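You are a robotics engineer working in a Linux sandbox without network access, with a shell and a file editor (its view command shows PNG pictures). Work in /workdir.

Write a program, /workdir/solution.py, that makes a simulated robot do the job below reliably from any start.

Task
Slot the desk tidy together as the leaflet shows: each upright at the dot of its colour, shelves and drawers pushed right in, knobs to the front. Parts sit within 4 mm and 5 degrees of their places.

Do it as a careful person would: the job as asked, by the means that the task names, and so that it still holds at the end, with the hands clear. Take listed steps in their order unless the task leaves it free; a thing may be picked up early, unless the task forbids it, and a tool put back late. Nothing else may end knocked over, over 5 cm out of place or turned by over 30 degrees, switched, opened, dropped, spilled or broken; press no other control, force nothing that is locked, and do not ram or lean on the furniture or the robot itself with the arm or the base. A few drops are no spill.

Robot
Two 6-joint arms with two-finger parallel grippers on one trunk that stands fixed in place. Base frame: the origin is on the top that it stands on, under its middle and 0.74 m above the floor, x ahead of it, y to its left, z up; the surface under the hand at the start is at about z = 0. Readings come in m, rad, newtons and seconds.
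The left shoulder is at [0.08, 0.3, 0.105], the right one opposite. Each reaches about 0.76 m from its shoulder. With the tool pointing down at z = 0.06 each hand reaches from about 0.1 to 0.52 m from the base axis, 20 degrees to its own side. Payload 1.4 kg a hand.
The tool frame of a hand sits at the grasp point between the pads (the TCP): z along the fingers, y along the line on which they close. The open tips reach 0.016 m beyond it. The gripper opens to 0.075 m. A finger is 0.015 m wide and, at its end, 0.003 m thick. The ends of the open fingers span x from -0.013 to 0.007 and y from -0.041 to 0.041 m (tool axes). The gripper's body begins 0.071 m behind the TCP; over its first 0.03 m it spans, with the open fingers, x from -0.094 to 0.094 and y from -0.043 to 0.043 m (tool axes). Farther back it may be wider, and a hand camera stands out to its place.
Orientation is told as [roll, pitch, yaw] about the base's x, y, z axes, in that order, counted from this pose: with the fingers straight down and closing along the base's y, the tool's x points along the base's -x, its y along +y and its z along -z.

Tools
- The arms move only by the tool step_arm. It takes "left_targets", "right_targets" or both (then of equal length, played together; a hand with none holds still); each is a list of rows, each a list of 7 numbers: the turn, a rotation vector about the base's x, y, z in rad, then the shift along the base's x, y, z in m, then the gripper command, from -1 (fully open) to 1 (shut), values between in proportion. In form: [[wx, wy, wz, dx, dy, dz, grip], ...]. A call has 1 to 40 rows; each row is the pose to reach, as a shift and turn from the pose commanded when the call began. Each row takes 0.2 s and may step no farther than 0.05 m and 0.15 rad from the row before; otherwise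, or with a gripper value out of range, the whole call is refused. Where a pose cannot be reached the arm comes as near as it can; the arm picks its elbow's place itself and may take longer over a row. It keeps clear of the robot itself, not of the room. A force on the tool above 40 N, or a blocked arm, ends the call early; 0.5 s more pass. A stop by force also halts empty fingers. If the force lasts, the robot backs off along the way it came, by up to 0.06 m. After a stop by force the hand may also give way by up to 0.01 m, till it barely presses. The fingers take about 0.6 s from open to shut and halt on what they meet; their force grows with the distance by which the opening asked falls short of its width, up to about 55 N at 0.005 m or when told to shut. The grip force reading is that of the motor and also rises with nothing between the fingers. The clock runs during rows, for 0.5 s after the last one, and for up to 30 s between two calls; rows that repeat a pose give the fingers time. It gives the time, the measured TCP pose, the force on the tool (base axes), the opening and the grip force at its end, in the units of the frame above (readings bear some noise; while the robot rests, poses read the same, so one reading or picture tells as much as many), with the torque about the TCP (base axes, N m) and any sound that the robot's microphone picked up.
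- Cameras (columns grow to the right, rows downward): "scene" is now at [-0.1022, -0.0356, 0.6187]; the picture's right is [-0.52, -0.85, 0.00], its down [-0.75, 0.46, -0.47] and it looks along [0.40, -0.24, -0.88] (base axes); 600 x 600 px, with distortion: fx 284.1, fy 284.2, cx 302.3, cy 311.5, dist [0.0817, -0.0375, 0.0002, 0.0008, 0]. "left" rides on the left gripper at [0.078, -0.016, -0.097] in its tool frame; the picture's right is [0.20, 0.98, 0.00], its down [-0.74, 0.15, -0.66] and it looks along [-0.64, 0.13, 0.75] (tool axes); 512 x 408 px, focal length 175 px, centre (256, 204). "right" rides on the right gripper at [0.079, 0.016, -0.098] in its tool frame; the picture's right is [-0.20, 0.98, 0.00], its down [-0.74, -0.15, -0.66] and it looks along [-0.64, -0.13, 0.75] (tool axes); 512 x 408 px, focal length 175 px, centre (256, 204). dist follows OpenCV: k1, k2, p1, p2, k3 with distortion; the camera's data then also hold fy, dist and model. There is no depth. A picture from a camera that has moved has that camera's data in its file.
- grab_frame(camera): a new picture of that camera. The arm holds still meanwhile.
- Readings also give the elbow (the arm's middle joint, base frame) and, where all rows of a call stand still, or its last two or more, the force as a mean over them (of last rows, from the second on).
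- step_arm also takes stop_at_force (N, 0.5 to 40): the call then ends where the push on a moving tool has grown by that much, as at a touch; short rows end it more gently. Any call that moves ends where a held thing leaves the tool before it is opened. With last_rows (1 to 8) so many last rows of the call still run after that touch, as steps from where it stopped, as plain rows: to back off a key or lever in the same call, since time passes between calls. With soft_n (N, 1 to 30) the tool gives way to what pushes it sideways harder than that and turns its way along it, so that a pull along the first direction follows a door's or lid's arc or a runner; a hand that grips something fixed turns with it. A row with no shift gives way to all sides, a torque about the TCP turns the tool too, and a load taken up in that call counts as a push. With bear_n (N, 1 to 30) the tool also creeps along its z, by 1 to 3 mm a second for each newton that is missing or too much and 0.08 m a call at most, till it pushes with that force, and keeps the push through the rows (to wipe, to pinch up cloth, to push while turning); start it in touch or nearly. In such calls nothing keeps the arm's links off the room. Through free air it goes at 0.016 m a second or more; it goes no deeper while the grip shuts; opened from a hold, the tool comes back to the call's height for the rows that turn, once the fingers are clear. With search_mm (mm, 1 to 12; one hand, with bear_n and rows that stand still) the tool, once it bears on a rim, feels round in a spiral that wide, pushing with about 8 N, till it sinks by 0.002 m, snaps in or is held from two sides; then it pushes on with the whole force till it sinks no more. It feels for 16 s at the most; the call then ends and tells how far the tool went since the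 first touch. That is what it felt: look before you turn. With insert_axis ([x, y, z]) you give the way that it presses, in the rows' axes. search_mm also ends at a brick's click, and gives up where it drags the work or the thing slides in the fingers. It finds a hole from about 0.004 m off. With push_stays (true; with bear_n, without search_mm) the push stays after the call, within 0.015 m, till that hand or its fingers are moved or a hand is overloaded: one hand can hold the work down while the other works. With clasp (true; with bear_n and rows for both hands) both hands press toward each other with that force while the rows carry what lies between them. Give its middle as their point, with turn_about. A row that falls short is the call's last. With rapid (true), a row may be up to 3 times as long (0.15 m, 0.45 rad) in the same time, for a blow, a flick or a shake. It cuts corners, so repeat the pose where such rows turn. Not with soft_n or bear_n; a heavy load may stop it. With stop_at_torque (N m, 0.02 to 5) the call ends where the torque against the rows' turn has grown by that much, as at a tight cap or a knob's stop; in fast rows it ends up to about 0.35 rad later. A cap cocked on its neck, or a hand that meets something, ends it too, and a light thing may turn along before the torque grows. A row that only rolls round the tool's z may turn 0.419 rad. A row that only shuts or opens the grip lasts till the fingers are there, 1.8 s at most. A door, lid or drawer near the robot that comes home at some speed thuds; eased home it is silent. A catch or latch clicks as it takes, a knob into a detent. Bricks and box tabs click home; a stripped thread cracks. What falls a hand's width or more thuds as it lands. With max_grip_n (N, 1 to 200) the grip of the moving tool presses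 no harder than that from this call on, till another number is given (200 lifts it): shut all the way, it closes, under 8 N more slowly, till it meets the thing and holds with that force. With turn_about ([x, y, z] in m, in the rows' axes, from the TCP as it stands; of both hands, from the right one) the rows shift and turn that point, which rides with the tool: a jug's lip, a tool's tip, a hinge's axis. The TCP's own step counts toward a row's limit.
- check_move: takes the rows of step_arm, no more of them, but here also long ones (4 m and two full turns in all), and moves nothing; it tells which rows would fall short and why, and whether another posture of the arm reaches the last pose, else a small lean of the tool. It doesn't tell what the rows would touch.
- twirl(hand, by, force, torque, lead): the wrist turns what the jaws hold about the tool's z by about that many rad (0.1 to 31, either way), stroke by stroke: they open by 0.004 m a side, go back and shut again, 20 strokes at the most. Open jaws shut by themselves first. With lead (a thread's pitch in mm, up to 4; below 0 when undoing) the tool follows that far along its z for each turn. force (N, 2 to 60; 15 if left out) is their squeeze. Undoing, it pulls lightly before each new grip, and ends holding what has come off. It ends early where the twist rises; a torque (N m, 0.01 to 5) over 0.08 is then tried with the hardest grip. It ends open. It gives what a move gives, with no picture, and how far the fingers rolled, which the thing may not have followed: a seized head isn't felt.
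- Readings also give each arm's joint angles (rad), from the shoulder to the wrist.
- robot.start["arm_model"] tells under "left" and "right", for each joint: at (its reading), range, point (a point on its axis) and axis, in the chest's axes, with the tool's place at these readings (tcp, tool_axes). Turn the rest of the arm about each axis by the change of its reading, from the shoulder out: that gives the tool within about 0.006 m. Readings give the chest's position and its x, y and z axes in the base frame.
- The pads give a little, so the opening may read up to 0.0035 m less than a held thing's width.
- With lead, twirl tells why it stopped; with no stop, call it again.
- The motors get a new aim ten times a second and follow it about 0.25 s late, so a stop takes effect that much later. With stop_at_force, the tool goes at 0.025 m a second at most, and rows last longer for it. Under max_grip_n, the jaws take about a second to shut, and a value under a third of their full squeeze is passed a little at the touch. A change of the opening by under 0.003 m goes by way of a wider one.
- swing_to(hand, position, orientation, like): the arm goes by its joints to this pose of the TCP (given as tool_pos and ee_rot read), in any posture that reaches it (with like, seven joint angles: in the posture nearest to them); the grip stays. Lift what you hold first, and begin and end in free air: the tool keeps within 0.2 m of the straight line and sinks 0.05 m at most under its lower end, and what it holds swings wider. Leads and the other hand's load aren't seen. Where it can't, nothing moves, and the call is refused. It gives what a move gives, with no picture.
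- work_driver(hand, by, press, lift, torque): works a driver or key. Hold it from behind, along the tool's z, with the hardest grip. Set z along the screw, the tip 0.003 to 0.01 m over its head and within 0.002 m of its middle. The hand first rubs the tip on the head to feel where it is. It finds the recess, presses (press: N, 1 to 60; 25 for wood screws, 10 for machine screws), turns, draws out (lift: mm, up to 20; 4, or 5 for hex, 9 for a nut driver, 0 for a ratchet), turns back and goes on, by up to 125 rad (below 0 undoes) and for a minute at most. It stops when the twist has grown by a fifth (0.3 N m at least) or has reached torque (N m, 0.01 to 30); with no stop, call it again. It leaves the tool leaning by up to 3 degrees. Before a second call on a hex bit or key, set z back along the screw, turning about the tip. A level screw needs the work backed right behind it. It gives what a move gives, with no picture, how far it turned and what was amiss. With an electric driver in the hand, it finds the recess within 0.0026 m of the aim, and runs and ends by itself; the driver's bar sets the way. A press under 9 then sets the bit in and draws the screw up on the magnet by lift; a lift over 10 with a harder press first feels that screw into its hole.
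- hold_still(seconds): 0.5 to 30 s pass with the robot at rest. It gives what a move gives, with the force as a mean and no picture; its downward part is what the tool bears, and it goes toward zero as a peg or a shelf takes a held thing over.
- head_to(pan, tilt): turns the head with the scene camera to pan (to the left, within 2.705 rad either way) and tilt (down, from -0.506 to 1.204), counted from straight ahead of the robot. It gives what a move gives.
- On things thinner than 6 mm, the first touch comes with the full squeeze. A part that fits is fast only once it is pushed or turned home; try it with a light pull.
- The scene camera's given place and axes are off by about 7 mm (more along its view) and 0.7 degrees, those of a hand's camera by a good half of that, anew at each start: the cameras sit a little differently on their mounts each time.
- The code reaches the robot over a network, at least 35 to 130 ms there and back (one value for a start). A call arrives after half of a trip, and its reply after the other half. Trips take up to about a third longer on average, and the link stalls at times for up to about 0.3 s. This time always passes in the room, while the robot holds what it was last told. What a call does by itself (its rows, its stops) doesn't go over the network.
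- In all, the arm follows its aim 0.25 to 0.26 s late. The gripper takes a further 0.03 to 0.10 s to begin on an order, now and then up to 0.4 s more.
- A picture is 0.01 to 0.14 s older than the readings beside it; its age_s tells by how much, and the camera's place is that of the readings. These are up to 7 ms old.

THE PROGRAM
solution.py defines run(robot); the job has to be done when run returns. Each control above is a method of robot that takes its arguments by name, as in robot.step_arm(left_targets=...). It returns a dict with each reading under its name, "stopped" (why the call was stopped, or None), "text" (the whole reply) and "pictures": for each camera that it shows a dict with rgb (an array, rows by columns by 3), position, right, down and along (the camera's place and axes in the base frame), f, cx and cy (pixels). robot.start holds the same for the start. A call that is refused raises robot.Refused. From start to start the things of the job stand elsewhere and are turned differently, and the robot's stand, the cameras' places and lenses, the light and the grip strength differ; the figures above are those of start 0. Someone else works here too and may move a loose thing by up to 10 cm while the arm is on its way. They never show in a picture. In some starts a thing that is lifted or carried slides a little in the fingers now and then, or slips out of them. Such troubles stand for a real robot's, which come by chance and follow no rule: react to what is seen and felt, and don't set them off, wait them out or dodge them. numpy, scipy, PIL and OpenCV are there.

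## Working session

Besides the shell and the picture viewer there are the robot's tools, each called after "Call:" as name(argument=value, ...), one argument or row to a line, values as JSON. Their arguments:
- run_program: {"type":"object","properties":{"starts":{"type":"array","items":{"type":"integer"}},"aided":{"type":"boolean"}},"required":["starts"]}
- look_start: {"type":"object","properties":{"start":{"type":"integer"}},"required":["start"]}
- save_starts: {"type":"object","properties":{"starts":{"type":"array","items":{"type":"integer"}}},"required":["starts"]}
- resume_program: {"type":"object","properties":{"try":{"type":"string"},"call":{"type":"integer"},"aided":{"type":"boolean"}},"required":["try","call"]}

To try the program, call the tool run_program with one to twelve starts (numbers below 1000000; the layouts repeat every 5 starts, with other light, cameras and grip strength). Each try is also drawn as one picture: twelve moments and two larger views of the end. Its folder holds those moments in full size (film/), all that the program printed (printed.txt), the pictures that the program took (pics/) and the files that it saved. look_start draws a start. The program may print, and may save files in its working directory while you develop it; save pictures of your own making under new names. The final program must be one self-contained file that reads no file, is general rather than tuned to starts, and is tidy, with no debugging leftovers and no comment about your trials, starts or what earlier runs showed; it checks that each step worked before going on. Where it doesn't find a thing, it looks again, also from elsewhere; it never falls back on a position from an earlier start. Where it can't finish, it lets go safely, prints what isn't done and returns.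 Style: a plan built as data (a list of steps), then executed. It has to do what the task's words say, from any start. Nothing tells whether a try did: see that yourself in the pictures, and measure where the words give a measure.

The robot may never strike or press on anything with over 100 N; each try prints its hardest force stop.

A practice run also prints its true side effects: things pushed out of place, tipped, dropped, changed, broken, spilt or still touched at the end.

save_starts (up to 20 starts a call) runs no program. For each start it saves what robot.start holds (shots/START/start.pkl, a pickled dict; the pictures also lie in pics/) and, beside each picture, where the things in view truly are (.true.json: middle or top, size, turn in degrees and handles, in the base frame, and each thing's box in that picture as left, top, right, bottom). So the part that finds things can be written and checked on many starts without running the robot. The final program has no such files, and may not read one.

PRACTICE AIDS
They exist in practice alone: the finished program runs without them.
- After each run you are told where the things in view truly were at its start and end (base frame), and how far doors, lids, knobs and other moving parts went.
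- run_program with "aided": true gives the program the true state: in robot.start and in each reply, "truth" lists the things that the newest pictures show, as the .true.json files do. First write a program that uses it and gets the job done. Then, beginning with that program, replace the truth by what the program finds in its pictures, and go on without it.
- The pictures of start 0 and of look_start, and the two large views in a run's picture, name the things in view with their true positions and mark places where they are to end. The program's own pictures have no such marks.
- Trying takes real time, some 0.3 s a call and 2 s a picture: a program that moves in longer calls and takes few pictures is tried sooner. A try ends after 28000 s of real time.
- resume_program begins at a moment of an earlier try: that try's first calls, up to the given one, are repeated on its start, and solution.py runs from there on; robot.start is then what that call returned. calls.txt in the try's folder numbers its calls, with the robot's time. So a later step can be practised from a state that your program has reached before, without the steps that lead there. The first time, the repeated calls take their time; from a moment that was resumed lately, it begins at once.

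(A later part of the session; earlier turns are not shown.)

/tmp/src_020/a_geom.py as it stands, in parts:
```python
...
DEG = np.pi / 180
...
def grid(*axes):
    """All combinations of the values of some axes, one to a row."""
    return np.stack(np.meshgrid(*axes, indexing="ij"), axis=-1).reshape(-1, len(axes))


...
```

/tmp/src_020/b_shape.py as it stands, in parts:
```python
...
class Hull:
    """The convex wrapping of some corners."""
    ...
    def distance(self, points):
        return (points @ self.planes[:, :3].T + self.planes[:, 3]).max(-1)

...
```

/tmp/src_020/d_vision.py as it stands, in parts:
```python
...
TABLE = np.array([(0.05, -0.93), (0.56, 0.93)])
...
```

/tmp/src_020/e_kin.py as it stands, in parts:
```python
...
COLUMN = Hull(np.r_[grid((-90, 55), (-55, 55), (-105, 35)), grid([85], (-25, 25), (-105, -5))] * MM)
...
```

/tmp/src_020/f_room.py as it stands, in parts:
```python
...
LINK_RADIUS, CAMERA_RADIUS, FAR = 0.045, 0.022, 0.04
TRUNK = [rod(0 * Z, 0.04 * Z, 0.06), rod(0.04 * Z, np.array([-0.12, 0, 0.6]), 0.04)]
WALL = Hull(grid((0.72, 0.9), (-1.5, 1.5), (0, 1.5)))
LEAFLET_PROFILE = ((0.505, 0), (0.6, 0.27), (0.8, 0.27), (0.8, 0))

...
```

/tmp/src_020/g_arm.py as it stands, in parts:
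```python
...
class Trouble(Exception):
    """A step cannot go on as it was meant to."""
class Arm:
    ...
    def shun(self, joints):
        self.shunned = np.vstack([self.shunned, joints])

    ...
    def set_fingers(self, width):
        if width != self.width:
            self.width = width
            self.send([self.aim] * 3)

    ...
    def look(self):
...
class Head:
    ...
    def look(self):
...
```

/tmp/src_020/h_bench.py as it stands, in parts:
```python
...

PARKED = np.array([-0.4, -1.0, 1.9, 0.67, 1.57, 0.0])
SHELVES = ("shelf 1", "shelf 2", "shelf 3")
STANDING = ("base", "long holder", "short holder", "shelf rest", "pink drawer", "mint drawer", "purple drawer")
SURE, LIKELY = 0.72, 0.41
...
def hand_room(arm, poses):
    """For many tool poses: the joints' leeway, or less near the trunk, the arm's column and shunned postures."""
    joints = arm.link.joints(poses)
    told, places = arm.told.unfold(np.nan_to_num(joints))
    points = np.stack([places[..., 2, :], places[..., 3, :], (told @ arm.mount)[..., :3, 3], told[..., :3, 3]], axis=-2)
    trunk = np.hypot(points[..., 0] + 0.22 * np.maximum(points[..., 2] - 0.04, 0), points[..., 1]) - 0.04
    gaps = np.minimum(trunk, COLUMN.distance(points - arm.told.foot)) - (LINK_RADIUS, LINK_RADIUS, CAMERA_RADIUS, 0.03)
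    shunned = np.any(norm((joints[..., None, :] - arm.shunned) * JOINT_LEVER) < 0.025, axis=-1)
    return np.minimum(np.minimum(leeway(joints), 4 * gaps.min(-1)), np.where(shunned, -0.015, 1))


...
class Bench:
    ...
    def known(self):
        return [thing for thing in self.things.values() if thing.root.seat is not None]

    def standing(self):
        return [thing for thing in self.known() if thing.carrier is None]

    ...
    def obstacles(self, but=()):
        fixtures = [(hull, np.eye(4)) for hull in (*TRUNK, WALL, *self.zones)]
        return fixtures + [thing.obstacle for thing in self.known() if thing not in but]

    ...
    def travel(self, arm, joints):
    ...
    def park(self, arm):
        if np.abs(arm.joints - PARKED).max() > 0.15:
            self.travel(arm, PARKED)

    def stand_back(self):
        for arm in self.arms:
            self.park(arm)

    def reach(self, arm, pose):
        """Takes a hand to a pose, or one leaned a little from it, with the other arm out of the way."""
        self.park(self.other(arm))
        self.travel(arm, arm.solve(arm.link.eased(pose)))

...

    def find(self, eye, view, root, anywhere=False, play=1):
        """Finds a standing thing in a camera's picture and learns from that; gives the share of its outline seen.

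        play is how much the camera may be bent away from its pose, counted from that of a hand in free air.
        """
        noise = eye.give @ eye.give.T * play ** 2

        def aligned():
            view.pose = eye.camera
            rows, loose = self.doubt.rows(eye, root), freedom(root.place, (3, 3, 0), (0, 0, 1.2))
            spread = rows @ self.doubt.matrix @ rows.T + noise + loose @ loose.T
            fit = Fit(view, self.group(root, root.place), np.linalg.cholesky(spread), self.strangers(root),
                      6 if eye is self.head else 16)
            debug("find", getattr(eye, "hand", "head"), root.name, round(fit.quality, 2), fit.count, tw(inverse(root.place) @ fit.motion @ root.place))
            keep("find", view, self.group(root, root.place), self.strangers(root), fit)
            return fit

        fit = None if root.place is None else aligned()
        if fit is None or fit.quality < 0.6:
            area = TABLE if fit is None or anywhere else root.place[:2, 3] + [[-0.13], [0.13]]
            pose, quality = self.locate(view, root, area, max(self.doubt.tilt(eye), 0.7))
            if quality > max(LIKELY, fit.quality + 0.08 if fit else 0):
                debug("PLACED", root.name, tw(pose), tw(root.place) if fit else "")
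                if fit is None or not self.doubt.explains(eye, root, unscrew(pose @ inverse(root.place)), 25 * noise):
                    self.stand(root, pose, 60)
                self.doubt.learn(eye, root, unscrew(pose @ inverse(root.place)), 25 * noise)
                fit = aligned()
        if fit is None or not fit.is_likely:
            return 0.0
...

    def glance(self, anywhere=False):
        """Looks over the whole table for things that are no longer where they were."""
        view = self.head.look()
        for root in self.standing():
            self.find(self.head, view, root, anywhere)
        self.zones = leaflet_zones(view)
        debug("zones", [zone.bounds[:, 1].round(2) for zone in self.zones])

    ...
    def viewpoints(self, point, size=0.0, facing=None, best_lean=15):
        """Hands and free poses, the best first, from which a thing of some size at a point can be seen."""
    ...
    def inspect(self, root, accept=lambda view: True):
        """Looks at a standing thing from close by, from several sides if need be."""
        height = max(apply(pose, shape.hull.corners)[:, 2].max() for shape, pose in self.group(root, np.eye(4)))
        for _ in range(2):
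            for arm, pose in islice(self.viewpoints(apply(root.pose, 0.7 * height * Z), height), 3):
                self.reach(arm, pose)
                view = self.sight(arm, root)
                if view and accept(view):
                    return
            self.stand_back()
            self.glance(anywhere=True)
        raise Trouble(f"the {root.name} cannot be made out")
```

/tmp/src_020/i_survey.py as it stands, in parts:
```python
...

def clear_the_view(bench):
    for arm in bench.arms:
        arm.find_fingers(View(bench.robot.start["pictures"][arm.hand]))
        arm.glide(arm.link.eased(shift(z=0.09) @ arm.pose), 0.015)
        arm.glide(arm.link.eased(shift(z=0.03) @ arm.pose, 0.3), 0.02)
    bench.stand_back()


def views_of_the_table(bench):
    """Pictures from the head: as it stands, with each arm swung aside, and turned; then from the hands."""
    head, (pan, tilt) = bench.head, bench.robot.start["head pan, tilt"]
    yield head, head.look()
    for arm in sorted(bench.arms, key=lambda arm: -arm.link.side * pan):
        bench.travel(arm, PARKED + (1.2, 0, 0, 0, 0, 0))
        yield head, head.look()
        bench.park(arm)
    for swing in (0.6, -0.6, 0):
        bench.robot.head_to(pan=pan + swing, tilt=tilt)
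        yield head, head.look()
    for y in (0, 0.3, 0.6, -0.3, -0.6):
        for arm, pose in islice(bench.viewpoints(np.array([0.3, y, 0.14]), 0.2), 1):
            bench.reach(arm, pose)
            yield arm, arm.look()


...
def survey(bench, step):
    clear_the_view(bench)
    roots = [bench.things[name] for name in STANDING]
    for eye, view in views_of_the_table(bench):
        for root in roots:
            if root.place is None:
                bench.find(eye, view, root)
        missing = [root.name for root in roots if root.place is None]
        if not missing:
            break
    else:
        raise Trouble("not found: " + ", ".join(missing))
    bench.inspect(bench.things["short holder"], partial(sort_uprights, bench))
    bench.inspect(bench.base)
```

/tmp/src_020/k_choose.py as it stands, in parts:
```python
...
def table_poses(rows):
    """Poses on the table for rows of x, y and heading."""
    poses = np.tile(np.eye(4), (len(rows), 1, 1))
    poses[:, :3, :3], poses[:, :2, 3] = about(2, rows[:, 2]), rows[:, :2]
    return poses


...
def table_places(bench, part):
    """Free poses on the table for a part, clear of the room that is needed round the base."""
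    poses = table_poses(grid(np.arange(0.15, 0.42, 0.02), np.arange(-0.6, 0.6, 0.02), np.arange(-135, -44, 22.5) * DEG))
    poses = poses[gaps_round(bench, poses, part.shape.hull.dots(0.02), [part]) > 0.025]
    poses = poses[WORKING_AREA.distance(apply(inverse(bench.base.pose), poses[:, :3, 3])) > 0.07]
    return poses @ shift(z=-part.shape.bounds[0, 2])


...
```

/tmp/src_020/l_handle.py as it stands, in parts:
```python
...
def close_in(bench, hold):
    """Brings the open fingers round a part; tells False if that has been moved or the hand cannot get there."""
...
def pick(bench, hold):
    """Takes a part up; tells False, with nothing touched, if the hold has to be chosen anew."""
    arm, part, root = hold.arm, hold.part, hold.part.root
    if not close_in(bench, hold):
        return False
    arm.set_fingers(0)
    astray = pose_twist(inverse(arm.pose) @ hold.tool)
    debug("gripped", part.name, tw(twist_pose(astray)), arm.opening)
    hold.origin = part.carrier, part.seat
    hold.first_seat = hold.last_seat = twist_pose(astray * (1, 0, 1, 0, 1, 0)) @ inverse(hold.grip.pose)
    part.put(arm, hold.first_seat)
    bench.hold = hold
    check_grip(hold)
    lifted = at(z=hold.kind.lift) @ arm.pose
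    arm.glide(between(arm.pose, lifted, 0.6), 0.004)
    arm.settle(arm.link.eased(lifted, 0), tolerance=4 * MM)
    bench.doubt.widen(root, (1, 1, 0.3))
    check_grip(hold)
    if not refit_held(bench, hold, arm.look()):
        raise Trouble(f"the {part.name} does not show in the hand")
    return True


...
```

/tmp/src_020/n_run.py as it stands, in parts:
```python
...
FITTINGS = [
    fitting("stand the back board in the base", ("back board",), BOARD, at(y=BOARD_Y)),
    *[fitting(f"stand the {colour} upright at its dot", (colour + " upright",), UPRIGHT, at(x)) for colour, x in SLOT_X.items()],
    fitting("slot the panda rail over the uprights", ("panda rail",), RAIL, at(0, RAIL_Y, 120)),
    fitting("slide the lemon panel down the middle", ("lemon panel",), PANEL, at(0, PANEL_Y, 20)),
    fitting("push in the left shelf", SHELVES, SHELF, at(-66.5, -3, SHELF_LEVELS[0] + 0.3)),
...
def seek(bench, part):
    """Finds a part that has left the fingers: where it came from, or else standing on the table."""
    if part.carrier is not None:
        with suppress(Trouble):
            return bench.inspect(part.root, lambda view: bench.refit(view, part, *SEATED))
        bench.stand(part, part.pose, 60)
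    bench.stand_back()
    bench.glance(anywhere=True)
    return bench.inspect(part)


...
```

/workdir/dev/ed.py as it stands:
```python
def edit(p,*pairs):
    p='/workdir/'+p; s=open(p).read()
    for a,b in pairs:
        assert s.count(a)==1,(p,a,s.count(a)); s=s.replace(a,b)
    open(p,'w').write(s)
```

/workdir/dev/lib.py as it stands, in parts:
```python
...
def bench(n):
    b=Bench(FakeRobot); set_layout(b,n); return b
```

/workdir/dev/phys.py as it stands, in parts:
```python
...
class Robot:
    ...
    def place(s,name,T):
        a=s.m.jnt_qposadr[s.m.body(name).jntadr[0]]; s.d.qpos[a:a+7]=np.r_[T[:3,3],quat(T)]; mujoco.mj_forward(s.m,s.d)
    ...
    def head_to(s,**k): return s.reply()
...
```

```bash
cd /workdir; cat src/d_vision.py; sed -n 60,194p src/b_shape.py
```

```text
# ---------------------------------------------------------------- pictures

TABLE = np.array([(0.05, -0.93), (0.56, 0.93)])
HEADINGS = np.arange(-174, 0, 12) * DEG


class View:
    """A picture with its lens, and the camera's pose as read and as believed."""

    def __init__(self, picture):
        self.rgb = cv2.GaussianBlur(picture["rgb"].astype(np.float32), (0, 0), 0.5)
        self.focal = np.array([picture["f"], picture.get("fy", picture["f"])])
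        self.centre = np.array([picture["cx"], picture["cy"]]) - 0.5
        self.dist = np.array(picture.get("dist", np.zeros(5)), float)
        axes = Rotation.from_matrix(np.c_[picture["right"], picture["down"], picture["along"]])
        self.read = frame(axes.as_matrix(), picture["position"])
        self.pose = self.read.copy()
        self.size = np.array(self.rgb.shape[1::-1])
        self.blind = np.zeros(self.rgb.shape[:2], bool)

    def pixels(self, points):
        """Where points given in the camera's frame fall in the picture."""
        flat = points[..., :2] / np.maximum(points[..., 2:], 1e-3)
        if self.dist.any():
            k1, k2, p1, p2, _ = self.dist
            x, y = flat[..., 0], flat[..., 1]
            r2 = np.minimum(x * x + y * y, 2.0)
            scale = 1 + k1 * r2 + k2 * r2 * r2
            flat = np.stack([x * scale + 2 * p1 * x * y + p2 * (r2 + 2 * x * x),
                             y * scale + 2 * p2 * x * y + p1 * (r2 + 2 * y * y)], axis=-1)
        return flat * self.focal + self.centre

    def rays(self, pixels):
        """Directions in the camera's frame, with a depth of one."""
        flat = (np.asarray(pixels, float) - self.centre) / self.focal
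        if self.dist.any():
            flat = cv2.undistortPoints(flat.reshape(-1, 1, 2), np.eye(3), self.dist).reshape(flat.shape)
        return np.concatenate([flat, np.ones(flat.shape[:-1] + (1,))], axis=-1)

    def shows(self, pixels, border=2):
        inside = np.all((pixels > border) & (pixels < self.size - 1 - border), axis=-1)
        column, row = np.moveaxis(np.clip(np.round(pixels), 0, self.size - 1).astype(int), -1, 0)
        return inside & ~self.blind[row, column]

    def colours(self, pixels):
        mesh = pixels.reshape(len(pixels), -1, 2).astype(np.float32)
        found = cv2.remap(self.rgb, mesh, None, cv2.INTER_CUBIC, borderMode=cv2.BORDER_REPLICATE)
        return found.reshape(pixels.shape[:-1] + (3,))

    def covered(self, lumps, rim):
        """The pixels that convex lumps (sets of points in the base frame) cover, widened by a rim."""
        mask = np.zeros(self.blind.shape, np.uint8)
        for lump in lumps:
            local = apply(inverse(self.pose), lump)
            if local[:, 2].max() > 0.01:
                pixels = np.clip(self.pixels(local[local[:, 2] > 0.01]), -3000, 3000)
                cv2.fillConvexPoly(mask, cv2.convexHull(pixels.round().astype(np.int32)), 1)
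        return cv2.dilate(mask, np.ones((2 * rim + 1,) * 2, np.uint8)) > 0

    @cached_property
    def likeness(self):
        """How much each pixel looks like each paint, with the light judged by the table's wood."""
        tint = np.log(self.rgb + 8)
        wood = (np.diff(tint, axis=2) < -0.15).all(2) & ~self.blind
        if wood.sum() > 2000:
            tint += np.log(np.add(PAINTS["table"], 8)) - np.median(tint[wood], axis=0)
        likeness = []
        for name, rgb in PAINTS.items():
            miss = tint - np.log(np.add(rgb, 8), dtype=np.float32)
            light = miss.mean(2)
            hue = np.sum((miss - light[..., None]) ** 2, axis=2) / (0.12 if name in SLOT_X else 0.08) ** 2
            likeness.append(np.exp(-0.5 * (hue + ((light - np.clip(light, -1.1, 0.4)) / 0.15) ** 2)))
        return np.stack(likeness, axis=-1)

    def likeness_at(self, points, hidden):
        """The likeness to each paint at points of the base frame; zero where these cannot be seen."""
        local = apply(inverse(self.pose), points)
        pixels = self.pixels(local)
        column, row = np.moveaxis(np.clip(np.round(pixels), 0, self.size - 1).astype(int), -1, 0)
        seen = (local[..., 2] > 0.03) & self.shows(pixels) & ~hidden[row, column]
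        return self.likeness[row, column] * seen[..., None]


def sketch(bodies, eye, size=36):
    """The points that an eye sees on some bodies, their paints, and points on the table all round them."""
    corners = np.concatenate([apply(pose, shape.hull.corners) for shape, pose in bodies])
    shadow = eye + (corners - eye) * eye[2] / np.maximum(eye[2] - corners[:, 2:], 0.2 * eye[2])
    ground = grid(*np.linspace(shadow.min(0) - 0.02, shadow.max(0) + 0.02, size).T[:2], [0.0])
    reach, _, paint, _ = cast(bodies, eye, ground - eye)
    hit = paint >= 0
    near = cv2.dilate(hit.reshape(size, size).astype(np.uint8), np.ones((5, 5))).ravel() > 0
    random = np.random.default_rng(0)
    on, off = (random.permutation(np.flatnonzero(chosen))[:count] for chosen, count in ((hit, 140), (near & ~hit, 90)))
    return eye + (ground - eye)[on] * reach[on, None], paint[on], ground[off]


def colour_votes(likeness, paints, around):
    """How much the likenesses speak for paints at points on a thing, or for bare table at points around it."""
    table = likeness[..., PAINT_INDEX["table"]]
    if around:
        return table - likeness[..., np.setdiff1d(paints, PAINT_INDEX["pine"])].max(-1, initial=0)
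    return np.take_along_axis(likeness, np.broadcast_to(paints, table.shape)[..., None], -1)[..., 0] - table


def likely_spots(view, bodies, hidden, area, count):
    """The spots in an area of the table (two corners) at which the colours of rigidly joined bodies show best."""
    cell, pad = 8 * MM, 42
    xs, ys = (np.arange(round(low / cell) - pad, round(high / cell) + pad) * cell for low, high in zip(*area))
    points, paints, _ = sketch(bodies, np.array([0, -0.25, 0.7]))
    ring = sketch(bodies, 5 * Z)[2]
    levels = np.round(points[:, 2] / 0.012).astype(int)
    planes = {level: view.likeness_at(grid(xs, ys, [0.012 * level]).reshape(len(xs), len(ys), 3), hidden)
              for level in {0, *levels}}
    layers = {key: colour_votes(planes[key[0]], key[1], False) / len(points) for key in set(zip(levels, paints))}
    bare = np.maximum(*(colour_votes(planes[level], paints, True) for level in (0, levels.max())))
    maps = [layers[key] for key in zip(levels, paints)] + [bare / len(ring)] * len(ring)
    score = np.zeros((len(HEADINGS), len(xs) - 2 * pad, len(ys) - 2 * pad), np.float32)
    for total, yaw in zip(score, HEADINGS):
        cells = np.clip(np.round(apply(spin(z=yaw), np.r_[points, ring])[:, :2] / cell).astype(int), -pad, pad) + pad
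        for layer, (i, j) in zip(maps, cells):
            total += layer[i:i + total.shape[0], j:j + total.shape[1]]
    score, spots = score.max(0), []
    for _ in range(count):
        i, j = np.unravel_index(score.argmax(), score.shape)
        spots.append((xs[i + pad], ys[j + pad]))
        score[max(i - 4, 0):i + 5, max(j - 4, 0):j + 5] = -np.inf
    return spots


def likely_places(view, bodies, hidden, area, count):
    """Poses on the table at which the bodies' silhouette best suits the picture, each with its score."""
    moves, places = grid(*[np.arange(-5, 6) * 5 * MM] * 2, [0.0]), []
    for (x, y), yaw in product(likely_spots(view, bodies, hidden, area, 4), HEADINGS):
        place = on_table(x, y, yaw)
        points, paints, ring = sketch([(shape, place @ pose) for shape, pose in bodies], view.pose[:3, 3])
        if len(points) > 20:
            own, bare = (colour_votes(view.likeness_at(dots + moves[:, None], hidden), paints, around).mean(1)
                         for dots, around in ((points, False), (ring, True)))
            score = np.minimum((own + bare) / 2, 1.5 * own)
            places.append((score.max(), shift(*moves[score.argmax()]) @ place))
    return sorted(places, key=lambda entry: -entry[0])[:count]


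def evolve(merit, seeds, rounds):
    """The best amounts by some merit, drawn ever closer round the best so far; rounds gives (setting, draws)."""
    random, spread = np.random.default_rng(0), 1.0
    for setting, draws in rounds:
        tries = seeds[random.integers(len(seeds), size=draws)]
        tries = np.r_[seeds, 0 * seeds[:1], tries + spread * random.normal(size=tries.shape)]
        seeds, spread = tries[np.argsort(-merit(tries, setting))[:12]], spread * 0.42
    return seeds[0]


def likely_bearing(view, groups, twists):
    """The amounts of some twists of the camera with which groups of bodies best suit the picture's colours."""
    points, paints, ring = map(np.concatenate, zip(*[sketch(group, view.pose[:3, 3]) for group in groups]))

    def merit(tries, _):
        own, bare = (colour_votes(view.likeness_at(np.array([apply(screw(-twists @ amounts), dots) for amounts in tries]),
                                                   view.blind), paints, around).sum(1)
                     for dots, around in ((points[::3], False), (ring[::3], True)))
        return own + bare - 0.5 * np.sum(tries ** 2, axis=1)

    paints = paints[::3]
    return evolve(merit, np.zeros((1, twists.shape[1])), [(None, 400)] * 4)


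def freedom(pivot, shifts_mm, turns_deg):
    """Twists (columns) for shifts along and turns about the axes of a pivot pose, each one spread large."""
    axes, origin = pivot[:3, :3].T, pivot[:3, 3]
    twists = np.r_[np.c_[axes, 0 * axes] * MM, np.c_[cross(origin, axes), axes] * DEG]
    spreads = np.r_[np.broadcast_to(shifts_mm, 3), np.broadcast_to(turns_deg, 3)].astype(float)
    return (twists * spreads[:, None])[spreads > 0].T


def screw(twist):
    """The motion that a twist leads to."""
    move, rotation = twist[:3], twist[3:]
    bent = cross(rotation, move)
    return frame(turn(rotation), move + bent / 2 + cross(rotation, bent) / 6)


def unscrew(motion):
    """The twist that leads to a small motion."""
    rotation = turn_vector(motion)
    return np.r_[motion[:3, 3] - cross(rotation, motion[:3, 3]) / 2, rotation]


class Outline:
    """The visible edge points of some bodies in a view, and the picture's edges found across each."""

    def __init__(self, view, bodies, others, reach):
        eye = inverse(view.pose)
        bodies = [(shape, eye @ pose) for shape, pose in bodies]
        scene = bodies + [(shape, eye @ pose) for shape, pose in others]
        points = np.concatenate([apply(pose, shape.points) for shape, pose in bodies])
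        tangents = np.concatenate([shape.tangents @ pose[:3, :3].T for shape, pose in bodies])
        pixels = view.pixels(points)
        along = view.pixels(points + tangents * Shape.SPACING) - pixels
        length = norm(along) + 1e-9
        thinned = np.diff(np.floor(np.cumsum(np.minimum(length / 2.5, 1))), prepend=0) > 0
        keep = np.flatnonzero(thinned & (points[:, 2] > 0.03) & view.shows(pixels))
        keep = keep[(1 - cast(scene, np.zeros(3), points[keep])[0]) * norm(points[keep]) < 0.4 * MM]
        self.view, self.count = view, len(keep)
        self.points, self.pixels = points[keep], pixels[keep]
        along = along[keep] / length[keep, None]
        self.normals = along[:, ::-1] * (1, -1)
        if self.count:
            self.find_edges(along, self.expected_contrast(scene, eye), reach)

    def expected_contrast(self, scene, eye):
        """The change of log colour across each edge; none where the background is unknown."""
        up, height = eye[:3, 2], self.view.pose[2, 3]
        rays = self.view.rays(np.r_[self.pixels + 0.6 * self.normals, self.pixels - 0.6 * self.normals])
        _, normal, paint, _ = cast(scene, np.zeros(3), rays)
        colour = PAINT_RGB[paint] * (0.58 + 0.42 * np.maximum(normal @ up, -0.3))[:, None]
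        ground = apply(self.view.pose, rays * (height / np.maximum(-rays @ up, 1e-6))[:, None])
        on_top = (paint < 0) & np.all((ground[:, :2] > TABLE[0]) & (ground[:, :2] < TABLE[1]), axis=1)
        colour[paint < 0] = np.nan
        colour[on_top] = PAINTS["table"]
        return np.nan_to_num(np.log(colour[:self.count] / colour[self.count:]))

    def find_edges(self, along, contrast, reach):
        steps = np.arange(-reach - 1, reach + 1.01, 0.5)
        lines = self.pixels[:, None] + steps[None, :, None] * self.normals[:, None]
        colour = np.maximum(sum(self.view.colours(lines + k * along[:, None]) for k in (-1, 0, 1)) / 3, 0)
        slope = norm(colour[:, 2:] - colour[:, :-2]) * self.view.shows(lines[:, 1:-1], 0)
        before, peak, after = slope[:, :-2], slope[:, 1:-1], slope[:, 2:]
        place = steps[2:-2] + 0.25 * (after - before) / np.maximum(2 * peak - before - after, 1e-6)
        size = peak * 170 / (colour[:, 2:-2].mean(2) + 35)
        strength = np.where((peak >= before) & (peak > after) & (peak > 3.5), 1 - 150 / (size ** 2 + 150), 0)
        change = np.log((colour[:, 4:] + 8) / (colour[:, :-4] + 8))
        light = contrast.mean(1, keepdims=True)
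        hue = norm(contrast - light)[:, None]
        same_hue = np.clip(np.einsum("nsc,nc->ns", change, contrast - light) / (0.2 * hue ** 2 + 1e-9), 0, 1)
        same_light = (change.sum(2) * light > 0) | (np.abs(light) < np.where(hue > 0.2, 0.6, 0.3))
        strength *= np.where(hue > 0.2, same_hue, 1) * same_light
        best = np.argsort(-strength, axis=1)[:, :2 + reach // 2]
        self.weight = np.clip(np.hypot(hue / 0.45, light / 0.7), 0.2, 1)[:, 0]
        self.strength = np.take_along_axis(strength, best, 1)
        self.offset = np.where(self.strength > 0, np.take_along_axis(place, best, 1), 1e3)

    def travel(self, motion):
        """How far each point goes across its edge, in pixels, if the bodies move so in the camera's frame."""
        return np.sum((self.view.pixels(apply(motion, self.points)) - self.pixels) * self.normals, axis=1)

    def slopes(self, twists):
        return np.stack([self.travel(screw(twist * 0.01)) * 100 for twist in twists.T], axis=1)

    def support(self, travel, width):
        """Each point's best edge: how well it fits, and how far off it lies."""
        miss = self.offset - travel[:, None]
        match = self.strength * np.exp(-0.5 * (miss / width) ** 2)
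        best = match.argmax(1)
        rows = np.arange(self.count)
        return match[rows, best], miss[rows, best]

    def search(self, twists, reach, start):
        """The amounts of the twists that lay the most points on edges."""
        slopes = self.slopes(twists).astype(np.float32)
        steps = np.arange(-reach - 1, reach + 1.01, 0.5)
        rows = (np.arange(self.count) * len(steps)).astype(np.int32)

        def merit(tries, width):
            match = self.strength[:, None] * np.exp(-0.5 * ((self.offset[:, None] - steps[:, None]) / width) ** 2)
            table = (match.max(2) * self.weight[:, None]).ravel()
            cells = np.clip(2 * (tries.astype(np.float32) @ slopes.T + reach + 1) + 0.5, 0, len(steps) - 1)
            score = table[cells.astype(np.int32) + rows].sum(1) / self.weight.sum()
            return score - 0.004 * np.sum((tries + start) ** 2, axis=1)

        return evolve(merit, -start[None], ((2.0, 2500), (1.6, 800), (1.2, 600), (0.9, 500), (0.8, 400)))


class HeldOutline(Outline):
    """The outline of a part in the fingers: its shading is unknown, and its few cross edges tell the most."""

    def expected_contrast(self, scene, eye):
        return np.zeros((self.count, 3))

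    def find_edges(self, along, contrast, reach):
        super().find_edges(along, contrast, reach)
        rarity = np.sum((self.normals @ self.normals.T) ** 8, axis=1) ** -0.75
        self.weight = 0.6 * rarity / rarity.mean()


class ShadedOutline(Outline):
    """The outline of a part in the tidy, where shadows may turn light and dark round."""

    def expected_contrast(self, scene, eye):
        contrast = super().expected_contrast(scene, eye)
        return contrast - 0.5 * contrast.mean(1, keepdims=True)


class Fit:
    """Lays the edges of rigidly joined bodies on those of a picture.

    twists (base frame) tell how the bodies may lie off their given poses. motion is the correction,
    quality the share of the visible outline that was found, and count the number of points on it.
    """

    def __init__(self, view, bodies, twists, others=(), reach=10, traced=Outline):
        eye = inverse(view.pose)
        rotation = eye[:3, :3]
        turns = rotation @ twists[3:]
        local = np.r_[rotation @ twists[:3] + cross(eye[:3, 3], turns.T).T, turns]
        self.amounts = np.zeros(twists.shape[1])
        self.motion, self.quality, self.count = np.eye(4), 0.0, 0
        self.doubt = twists @ twists.T
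        for span in ([reach] if reach > 3 else []) + [3, 2]:
            outline = traced(view, [(shape, self.motion @ pose) for shape, pose in bodies], others, span)
            if outline.count < 12:
                self.quality = 0.0
                return
            step = outline.search(local, span, self.amounts) if span > 3 else 0 * self.amounts
            slopes = outline.slopes(local)
            for width in (1.0, 0.8, 0.6, 0.5) if span > 2 else (0.5, 0.45, 0.4):
                match, miss = outline.support(outline.travel(screw(local @ step)), width)
                weighted = slopes.T * match * outline.weight / 0.6 ** 2
                firmness = weighted @ slopes + np.eye(len(step))
                step = step + np.linalg.solve(firmness, weighted @ np.clip(miss, -3, 3) - self.amounts - step)
            self.amounts = self.amounts + step
            self.motion = screw(twists @ step) @ self.motion
        match, _ = outline.support(outline.travel(screw(local @ step)), 0.8)
        self.outline, self.match, self.count = outline, match, outline.count
        self.quality = np.average(match, weights=outline.weight)
        self.doubt = twists @ np.linalg.solve(firmness, twists.T)

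    @property
    def is_likely(self):
        """Whether more of the outline was found than chance gives; a long outline gains less by chance."""
        return self.quality > np.interp(self.count, (400, 800), (0.41, 0.3))


        reach[near] = np.minimum(wall, cap)
        normal[near] = np.where((cap < wall)[:, None], self.lift(0 * flat, -np.sign(rise)),
                                self.lift(self.outward[t.argmin(1)], 0))
        return reach, normal

    def edges(self):
        for level in (self.low, self.high):
            yield from zip(self.lift(self.corner, level), self.lift(self.corner + self.side, level))
        sharp = self.corner[np.sum(self.outward * np.roll(self.outward, 1, axis=0), axis=1) < 0.8]
        yield from zip(self.lift(sharp, self.low), self.lift(sharp, self.high))


def rectangle(u0, u1, v0, v1):
    return [(u0, v0), (u1, v0), (u1, v1), (u0, v1)]


def circle(u, v, radius, sides=12):
    angle = (np.arange(sides) + 0.5) * 2 * np.pi / sides
    radius = radius * 2 / (1 + np.cos(np.pi / sides))
    return np.c_[u + radius * np.cos(angle), v + radius * np.sin(angle)]


def mirrored(half):
    """A whole outline from its right half."""
    return list(half) + [(-u, v) for u, v in reversed(half) if u]


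def band(outline, axis, low, high):
    """The piece of an outline that lies between two levels of one coordinate."""
    outline = list(np.array(outline, float))
    for level, sign in ((low, 1), (high, -1)):
        kept = []
        for first, last in zip(outline, outline[1:] + outline[:1]):
            a, b = sign * (first[axis] - level), sign * (last[axis] - level)
            kept += [first] * int(a >= 0) + ([first + (last - first) * a / (a - b)] if a * b < 0 else [])
        outline = kept
    return outline


def block(x0, x1, y0, y1, z0, z1, paint="white"):
    return Prism(rectangle(x0, x1, y0, y1), 2, z0, z1, paint)


def spot(outline, axis, level, paint):
    return Prism(outline, axis, level - 0.03, level + 0.03, paint)


class Hull:
    """The convex wrapping of some corners."""

    def __init__(self, corners):
        wrap = ConvexHull(corners)
        self.corners, self.facets = corners[wrap.vertices], corners[wrap.simplices]
        self.planes = np.unique(wrap.equations.round(5), axis=0)
        self.bounds = np.array([corners.min(0), corners.max(0)])

    def distance(self, points):
        return (points @ self.planes[:, :3].T + self.planes[:, 3]).max(-1)

    @cache
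    def dots(self, spacing):
        """The corners, and points strewn over the surface."""
        share = np.array([(i, j, 24 - i - j) for i in range(25) for j in range(25 - i)]) / 24
        points = np.r_[self.corners, (share @ self.facets).reshape(-1, 3)]
        first = np.unique(np.floor(points / spacing + 0.37), axis=0, return_index=True)[1]
        return points[np.union1d(first, np.arange(len(self.corners)))]


class Shape:
    """Prisms and thin painted marks on them, with points strung along all their real edges."""

    SPACING = 2.5 * MM

    def __init__(self, solids, marks=()):
        self.solids, self.prisms = list(solids), list(solids) + list(marks)
        points, tangents = self.string(edge for solid in self.solids for edge in solid.edges())
        real = self.is_crease(points, tangents)
        points, tangents = points[real], tangents[real]
        for mark in marks:
            level = (mark.low + mark.high) / 2
            rim = self.string(zip(mark.lift(mark.corner, level), mark.lift(mark.corner + mark.side, level)))
            points, tangents = np.r_[points, rim[0]], np.r_[tangents, rim[1]]
        unique = np.sort(np.unique(np.round(points / (0.6 * MM)), axis=0, return_index=True)[1])
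        self.points, self.tangents = points[unique], tangents[unique]
        self.hull = Hull(np.concatenate([solid.lift(solid.corner, level) for solid in self.solids
                                         for level in (solid.low, solid.high)]))
        self.bounds, self.middle = self.hull.bounds, self.hull.bounds.mean(0)

    def string(self, edges):
        points, tangents = [], []
        for first, last in edges:
            length = norm(last - first)
            count = max(1, round(length / self.SPACING))
            points.append(first + np.outer((np.arange(count) + 0.5) / count, last - first))
            tangents.append(np.tile((last - first) / length, (count, 1)))
        return np.concatenate(points), np.concatenate(tangents)

    def contains(self, points):
        return np.any([solid.contains(points) for solid in self.solids], axis=0)

    def is_crease(self, points, tangents):
        first = cross(tangents, np.array([0.36, 0.48, 0.8]))
        first /= norm(first)[:, None]
        second = cross(tangents, first)
        filled = sum(self.contains(points + 0.1 * MM * (np.cos(angle) * first + np.sin(angle) * second))
                     .astype(int) for angle in (np.arange(12) + 0.3) * np.pi / 6)
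        return (filled > 0) & (filled < 12) & (filled != 6)


class Wires(Shape):
    """Bare lines (mm) that hide nothing."""

    def __init__(self, lines):
        lines = [np.array(line, float) * MM for line in lines]
        self.points, self.tangents = self.string(edge for line in lines for edge in zip(line, line[1:]))
        self.prisms, self.bounds = [], np.zeros((2, 3))


def cast(bodies, eye, rays):
    """First hits of rays on (shape, pose) pairs: ray parameter, normal, paint and the body's index."""
    reach, normal = np.full(len(rays), np.inf), np.zeros((len(rays), 3))
    paint, owner = np.full(len(rays), -1), np.full(len(rays), -1)
    for index, (shape, pose) in enumerate(bodies):
        local_eye, local = apply(inverse(pose), eye), rays @ pose[:3, :3]
        slabs = (shape.bounds[:, None] + [[[-MM]], [[MM]]] - local_eye) / (local + 1e-12)
        near = np.flatnonzero(np.maximum(slabs.min(0).max(1), 0) <= slabs.max(0).min(1))
        for prism in shape.prisms if len(near) else ():
            t, n = prism.cast(local_eye, local[near])
            closer = t < reach[near]
            hit = near[closer]
            reach[hit], normal[hit] = t[closer], n[closer] @ pose[:3, :3].T
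            paint[hit], owner[hit] = prism.paint, index
    return reach, normal, paint, owner
```

```bash
cd /workdir; ls runs | wc -l; grep -l "left the tool" runs/*/debug.txt; echo; grep -H "TROUBLE" runs/01[5-9]*/debug.txt runs/02*/debug.txt | cut -c1-140; for f in runs/01[6-9]*/ runs/020*/; do echo -n "$(basename $f):$(grep -c gripped $f/debug.txt) "; done
```

```text
53
runs/020_start28/debug.txt
runs/020_start55/debug.txt

runs/018_start11/debug.txt: 206.0 TROUBLE the base is not under the hand
runs/018_start11/debug.txt: 434.3 TROUBLE the base is not under the hand
runs/018_start11/debug.txt:2073.4 TROUBLE the purple drawer does not go in
runs/018_start14/debug.txt:1687.3 TROUBLE the base is not under the hand
runs/018_start14/debug.txt:1795.7 TROUBLE the purple drawer does not go in
runs/018_start20/debug.txt:  97.0 TROUBLE the base is not between the fingers
runs/018_start20/debug.txt: 130.8 TROUBLE the base is not between the fingers
runs/019_start16/debug.txt:  42.3 TROUBLE there is no place for the base at which the hands reach all parts
runs/019_start16/debug.txt:  61.6 TROUBLE there is no place for the base at which the hands reach all parts
runs/019_start23/debug.txt: 805.1 TROUBLE the panda rail does not go in
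runs/019_start23/debug.txt: 817.8 TROUBLE the base is not under the hand
runs/019_start25/debug.txt:  94.2 TROUBLE no hand can carry the base
runs/019_start25/debug.txt: 104.4 TROUBLE no hand can carry the base
runs/019_start50/debug.txt: 397.6 TROUBLE the red upright cannot be taken up
runs/019_start50/debug.txt: 490.4 TROUBLE the red upright cannot be taken up
runs/020_start27/debug.txt:1462.0 TROUBLE the mint drawer cannot be taken up
runs/020_start27/debug.txt:1527.5 TROUBLE the mint drawer cannot be taken up
runs/020_start28/debug.txt: 718.4 TROUBLE the left arm was stopped on its way
runs/020_start55/debug.txt:1670.6 TROUBLE the right arm was stopped on its way
runs/020_start60/debug.txt:  92.0 TROUBLE there is no place for the base at which the hands reach all parts
runs/020_start60/debug.txt: 126.6 TROUBLE there is no place for the base at which the hands reach all parts
runs/020_start65/debug.txt:  88.3 TROUBLE there is no place for the base at which the hands reach all parts
runs/020_start65/debug.txt: 122.7 TROUBLE there is no place for the base at which the hands reach all parts
016_start0:8 016_start2:6 016_start3:15 016_start4:15 016_start6:1 016_start7:8 016_start8:8 016_start9:8 018_start11:17 018_start12:18 018_start13:18 018_start14:17 018_start20:3 019_start16:0 019_start17:18 019_start18:18 019_start19:17 019_start22:18 019_start23:7 019_start24:17 019_start25:0 019_start50:3 020_start27:17 020_start28:19 020_start29:17 020_start32:18 020_start33:18 020_start34:18 020_start55:16 020_start60:0 020_start65:0 
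```

```bash
cd /workdir/dev; cat > p_tmp.py <<'EOF'
from ed import edit
edit('src/h_bench.py',
('''PARKED = np.array([-0.4, -1.0, 1.9, 0.67, 1.57, 0.0])
''','''PARKED = np.array([-0.4, -1.0, 1.9, 0.67, 1.57, 0.0])
UNDER_PARKED_HAND = Hull(grid((-0.05, 0.25), (0.25, 0.44), (0.22, 0.6)))
'''),
('''    """For many tool poses: the joints' leeway, or less near the trunk, the arm's column and shunned postures."""''',
 '''    """For many tool poses: the joints' leeway, or less near the robot's own body and in shunned postures."""'''),
('''    gaps = np.minimum(trunk, COLUMN.distance(points - arm.told.foot)) - (LINK_RADIUS, LINK_RADIUS, CAMERA_RADIUS, 0.03)
''','''    gaps = np.min([trunk, COLUMN.distance(points - arm.told.foot),
                   UNDER_PARKED_HAND.distance(points * (1, -arm.link.side, 1))], axis=0)
    gaps -= (LINK_RADIUS, LINK_RADIUS, CAMERA_RADIUS, 0.03)
'''),
('np.where(shunned, -0.015, 1))','np.where(shunned, -0.035, 1))'),
('''    def find(self, eye, view, root, anywhere=False, play=1):
        """Finds a standing thing in a camera's picture and learns from that; gives the share of its outline seen.

''','''    def find(self, eye, view, root, area=None, play=1):
        """Finds a standing thing in a camera's picture and learns from that; gives the share of its outline seen.

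        It is sought where it stood, then in an area of the table (two corners) or else round its old place.
'''),
('''            area = TABLE if fit is None or anywhere else root.place[:2, 3] + [[-0.13], [0.13]]
''','''            area = root.place[:2, 3] + [[-0.13], [0.13]] if area is None else area
'''),
('''    def glance(self, anywhere=False):''','''    def glance(self, area=None):'''),
('''self.find(self.head, view, root, anywhere)''','''self.find(self.head, view, root, area)'''),
('''self.glance(anywhere=True)''','''self.glance(TABLE)'''),
)
edit('src/n_run.py',('bench.glance(anywhere=True)','bench.glance(TABLE)'),
('''    bench.stand_back()
    if step is FITTINGS[0]''','''    if step.action is place_base:
        for root in bench.standing():
            bench.inspect(root)
    bench.stand_back()
    if step is FITTINGS[0]'''))
edit('src/i_survey.py',
('''    """Pictures from the head: as it stands, with each arm swung aside, and turned; then from the hands."""
    head, (pan, tilt) = bench.head, bench.robot.start["head pan, tilt"]
    yield head, head.look()
    for arm in sorted(bench.arms, key=lambda arm: -arm.link.side * pan):
        bench.travel(arm, PARKED + (1.2, 0, 0, 0, 0, 0))
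        yield head, head.look()
        bench.park(arm)
    for swing in (0.6, -0.6, 0):
        bench.robot.head_to(pan=pan + swing, tilt=tilt)
        yield head, head.look()
    for y in (0, 0.3, 0.6, -0.3, -0.6):
        for arm, pose in islice(bench.viewpoints(np.array([0.3, y, 0.14]), 0.2), 1):
            bench.reach(arm, pose)
            yield arm, arm.look()
''','''    """Cameras in turn, with the area to search: the head with the arms moved aside or itself turned, then the hands."""
    pan, tilt = bench.robot.start["head pan, tilt"]
    yield bench.head, TABLE
    for arm in sorted(bench.arms, key=lambda arm: -arm.link.side * pan):
        for joints in ASIDE:
            bench.travel(arm, joints)
            yield bench.head, TABLE
        bench.park(arm)
    for swing in (0.6, -0.6, 0):
        bench.robot.head_to(pan=pan + swing, tilt=tilt)
        yield bench.head, TABLE
    for y in sorted((0, -0.3, 0.3, -0.6, 0.6), key=lambda y: -y * pan):
        for arm, pose in islice(bench.viewpoints(np.array([0.3, y, 0.14]), 0.2), 2):
            bench.reach(arm, pose)
            yield arm, np.c_[TABLE[:, 0], (y - 0.25, y + 0.25)]
'''),
('''def clear_the_view(bench):''','''ASIDE = np.array([(0.8, -1.0, 1.9, 0.67, 1.57, 0.0), (0.9, 0.6, 0.7, 1.3, 1.57, 0.0)])


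def clear_the_view(bench):'''),
('''    roots = [bench.things[name] for name in STANDING]
    for eye, view in views_of_the_table(bench):
        for root in roots:
            if root.place is None:
                bench.find(eye, view, root)
        missing = [root.name for root in roots if root.place is None]
        if not missing:
            break
    else:
        raise Trouble("not found: " + ", ".join(missing))
''','''    missing, doubtful = [bench.things[name] for name in STANDING], []
    for eye, area in views_of_the_table(bench):
        view = eye.look()
        for root in missing:
            if bench.find(eye, view, root, area) < 0.5 or eye is not bench.head:
                doubtful += [root] * (root.place is not None)
        missing = [root for root in missing if root.place is None]
        if not missing:
            break
    else:
        raise Trouble("not found: " + ", ".join(root.name for root in missing))
    for root in doubtful:
        bench.inspect(root)
'''))
edit('src/k_choose.py',
('''    poses = table_poses(grid(np.arange(0.15, 0.42, 0.02), np.arange(-0.6, 0.6, 0.02), np.arange(-135, -44, 22.5) * DEG))
''','''    ys = [-0.3, 0.3] + [thing.pose[1, 3] for thing in bench.standing()]
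    poses = table_poses(grid(np.arange(0.15, 0.42, 0.02), np.arange(min(ys), max(ys), 0.02), np.arange(-135, -44, 22.5) * DEG))
'''))
edit('src/l_handle.py',
('''    if not close_in(bench, hold):
        return False
    arm.set_fingers(0)''','''    try:
        if not close_in(bench, hold):
            return False
    except Trouble:
        arm.shun(arm.link.joints(hold.tool))
        raise
    arm.set_fingers(0)'''))
EOF
python3 p_tmp.py; cd ..; grep -n "anywhere" src/*.py; grep -h "^.*find head" runs/020*/debug.txt | awk '$1<12' | awk '{for(i=4;i<=NF;i++) if ($i ~ /^0\.[0-9]+$/) {print $i; break}}' | sort | uniq -c | head -40
```

```text
src/k_choose.py:96:def best_hold(bench, step, parts, least, anywhere=False):
src/k_choose.py:97:    """The best way to take one of some parts from where it stands (or from anywhere) into its place."""
src/k_choose.py:101:        taking = np.ones(fitting.shape[:2]) if anywhere else takings(bench, part, kind, kind.grips)
src/k_choose.py:217:                hold = best_hold(bench, step, [hold.part], least, anywhere=True)
```

```bash
cd /workdir/dev; cat > p_tmp.py <<'EOF'
from ed import edit
edit('src/h_bench.py',
('''        fixtures = [(hull, np.eye(4)) for hull in (*TRUNK, WALL, *self.zones)]
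''','''        unseen = [UNSEEN] * (len(self.known()) < len(self.things))
        fixtures = [(hull, np.eye(4)) for hull in (*TRUNK, WALL, *self.zones, *unseen)]
'''))
edit('src/f_room.py',
('''LEAFLET_PROFILE =''','''UNSEEN = Hull(grid((0.15, 0.55), (-1, 1), (0, 0.15)))
LEAFLET_PROFILE ='''))
edit('src/i_survey.py',
('''        for root in missing:
            if bench.find(eye, view, root, area) < 0.5 or eye is not bench.head:
                doubtful += [root] * (root.place is not None)
''','''        for root in missing:
            if 0 < bench.find(eye, view, root, area) < (0.5 if eye is bench.head else 1):
                doubtful.append(root)
'''))
EOF
python3 p_tmp.py; cd ..; dev/build.sh dev/e4.py; dev/stubs.sh; grep -h "find head" runs/020*/debug.txt runs/019*/debug.txt | awk '$1<25' | cut -c1-60 | awk '{for(i=4;i<=NF;i++) if ($i ~ /^0\.[0-9]+$/) {printf "%.1f\n", $i; break}}' | sort | uniq -c | head -40
```

```text
--- 0: poses tried 2
  58.8 base pose [325.  200.    0.    0.    0.  -37.5] 0.272 0.012 [0.2  0.21 0.22 0.23 0.23 0.22 0.23 0.23 0.25 0.25 0.25 0.25 0.23]
The desk tidy is together.
cpu 34.063926219940186 sim 1232.6000000000015 looks 149 calls 426
--- 6: poses tried 1
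  36.0 base pose [325. 155.   0.   0.   0. -45.] 0.136 0.015 [0.15 0.22 0.23 0.23 0.23 0.1  0.14 0.09 0.13 0.1  0.1  0.25 0.25]
The desk tidy is together.
cpu 28.056726217269897 sim 1212.2000000000023 looks 154 calls 434
--- 2: poses tried 1
  36.6 base pose [325.  95.   0.   0.   0. -75.] 0.139 0.017 [0.12 0.2  0.15 0.23 0.23 0.08 0.16 0.2  0.21 0.21 0.11 0.1  0.22]
 126.6 route failed 0.025 [[0.01 0.01]] [84, 376] [ 1.64 -0.37  2.3   1.28  2.65  1.64] [1.45 0.38 1.68 0.24 2.58 0.78]
The desk tidy is together.
cpu 32.893261432647705 sim 1248.400000000003 looks 159 calls 447
--- 3: poses tried 1
  36.2 base pose [310.  140.    0.    0.    0.  -67.5] 0.158 0.027 [0.1  0.13 0.11 0.23 0.23 0.1  0.18 0.23 0.24 0.25 0.1  0.1  0.25]
The desk tidy is together.
cpu 32.67548894882202 sim 1237.000000000002 looks 159 calls 451
--- 4: poses tried 1
  37.6 base pose [310.  80.   0.   0.   0. -30.] 0.131 0.023 [0.2  0.23 0.1  0.21 0.18 0.22 0.25 0.08 0.08 0.08 0.16 0.25 0.25]
The desk tidy is together.
cpu 25.727699995040894 sim 1100.200000000001 looks 159 calls 421
      7 0.5
      7 0.6
      9 0.7
     43 0.8
     41 0.9
```

```bash
cd /workdir; for s in 10 15 29 31 46 49 51 57; do grep -E "^layout|^moved" /tmp/r/$s.txt | cut -c1-330; done; cat dev/lib.py
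```

```text
moved base
layout 0.0 {'base': [242.0, 105.0, -66.0], 'long holder': [383.0, 372.0, -113.0], 'short holder': [252.0, -119.0, -67.0], 'shelf rest': [173.0, 370.0, -64.0], 'pink drawer': [217.0, -264.0, -112.0], 'mint drawer': [196.0, -391.0, -96.0], 'purple drawer': [442.0, -189.0, -70.0]}
layout 0.0 {'base': [286.0, 117.0, -99.0], 'long holder': [377.0, 377.0, -112.0], 'short holder': [281.0, -138.0, -91.0], 'shelf rest': [242.0, 379.0, -106.0], 'pink drawer': [241.0, -280.0, -80.0], 'mint drawer': [219.0, -404.0, -70.0], 'purple drawer': [410.0, -168.0, -70.0]}
moved pink drawer
layout 0.0 {'base': [239.0, 102.0, -87.0], 'long holder': [390.0, 337.0, -121.0], 'short holder': [215.0, -137.0, -120.0], 'shelf rest': [181.0, 404.0, -81.0], 'pink drawer': [270.0, -329.0, -103.0], 'mint drawer': [263.0, -395.0, -111.0], 'purple drawer': [385.0, -300.0, -84.0]}
layout 0.0 {'base': [302.0, 80.0, -77.0], 'long holder': [402.0, 387.0, -119.0], 'short holder': [144.0, -147.0, -56.0], 'shelf rest': [225.0, 367.0, -94.0], 'pink drawer': [218.0, -285.0, -94.0], 'mint drawer': [262.0, -379.0, -80.0], 'purple drawer': [411.0, -220.0, -64.0]}
layout 0.0 {'base': [302.0, 81.0, -104.0], 'long holder': [411.0, 410.0, -116.0], 'short holder': [297.0, -152.0, -73.0], 'shelf rest': [231.0, 358.0, -115.0], 'pink drawer': [236.0, -287.0, -110.0], 'mint drawer': [250.0, -378.0, -88.0], 'purple drawer': [447.0, -307.0, -73.0]}
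layout 0.0 {'base': [262.0, 106.0, -96.0], 'long holder': [411.0, 385.0, -121.0], 'short holder': [157.0, -112.0, -80.0], 'shelf rest': [194.0, 399.0, -59.0], 'pink drawer': [232.0, -284.0, -65.0], 'mint drawer': [224.0, -403.0, -115.0], 'purple drawer': [469.0, -228.0, -64.0]}
layout 0.0 {'base': [305.0, 92.0, -105.0], 'long holder': [387.0, 397.0, -107.0], 'short holder': [166.0, -119.0, -95.0], 'shelf rest': [251.0, 367.0, -94.0], 'pink drawer': [217.0, -266.0, -118.0], 'mint drawer': [192.0, -384.0, -116.0], 'purple drawer': [374.0, -242.0, -98.0]}
layout 0.0 {'base': [286.0, 100.0, -66.0], 'long holder': [394.0, 361.0, -112.0], 'short holder': [222.0, -120.0, -103.0], 'shelf rest': [190.0, 366.0, -90.0], 'pink drawer': [220.0, -281.0, -105.0], 'mint drawer': [241.0, -377.0, -99.0], 'purple drawer': [463.0, -170.0, -83.0]}
import glob,pickle,sys,time
for f in sorted(glob.glob('/workdir/src/[a-y]_*.py')): exec(compile(open(f).read(),f,'exec'))
np.set_printoptions(precision=3,suppress=True,linewidth=170)
def load(run): return pickle.load(open(glob.glob(f'/workdir/runs/{run}*/log.pkl')[0],'rb'))
def draw(view,bodies,others=(),s=3,box=None,rot=True,pad=15,gain=1.0):
    o=Outline(view,bodies,others,2)
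    im=np.clip(view.rgb[...,::-1]*gain,0,255).astype(np.uint8)
    if box is None:
        box=[0,0,*view.size] if not o.count else [*np.maximum(o.pixels.min(0)-pad,0).astype(int),*np.minimum(o.pixels.max(0)+pad,view.size).astype(int)]
    c=cv2.resize(im[box[1]:box[3],box[0]:box[2]],None,fx=s,fy=s,interpolation=cv2.INTER_CUBIC)
    if o.count:
        m,_=o.support(np.zeros(o.count),0.8)
        for p,k in zip(o.pixels,m):
            q=((p-box[:2]+0.5)*s-0.5)*8
            cv2.circle(c,(int(q[0]),int(q[1])),8,(0,255,0) if k>0.4 else (0,0,255),-1,cv2.LINE_AA,3)
    return c[::-1,::-1].copy() if rot else c
def show(ims,cols=2,out='/workdir/v/a.png',maxw=1600):
    h=max(i.shape[0] for i in ims); w=max(i.shape[1] for i in ims)
    ims=[cv2.copyMakeBorder(i,0,h-i.shape[0],0,w-i.shape[1],0) for i in ims]
    while len(ims)%cols: ims.append(np.zeros_like(ims[0]))
    im=np.vstack([np.hstack(ims[i:i+cols]) for i in range(0,len(ims),cols)])
    k=min(1,maxw/im.shape[1],maxw/im.shape[0])
    if k<1: im=cv2.resize(im,None,fx=k,fy=k,interpolation=cv2.INTER_AREA)
    cv2.imwrite(out,im)
def tw(T): t=pose_twist(T); return np.round(np.r_[t[:3]/MM,t[3:]/DEG],2)
exec(open('/workdir/dev/prelude.py').read())
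class FakeRobot: start=pickle.load(open('/workdir/shots/3/start.pkl','rb'))
_b=None
def shapes():
    global _b
    if _b is None: _b={k:t.shape for k,t in Bench(FakeRobot).things.items()}
    return _b
def entry(e):
    v=View.__new__(View); v.rgb=(e['rgb'] if e['rgb'].ndim==3 else cv2.imdecode(e['rgb'],1)).astype(np.float32)
    for k in ('focal','centre','dist','read','pose'): setattr(v,k,e[k].copy())
    v.size=np.array(v.rgb.shape[1::-1]); v.blind=np.unpackbits(e['blind']).reshape(v.rgb.shape[:2]).astype(bool)
    S=shapes()
    return v,[(S[n],p) for n,p in e["bodies"] if n in S],[(S[n],p) for n,p in e["others"] if n in S]
import json
def picture(path):
    p=json.load(open(path[:-4]+'.json')); p['rgb']=cv2.imread(path)[...,::-1].copy(); return p
def bench(n):
    b=Bench(FakeRobot); set_layout(b,n); return b
```

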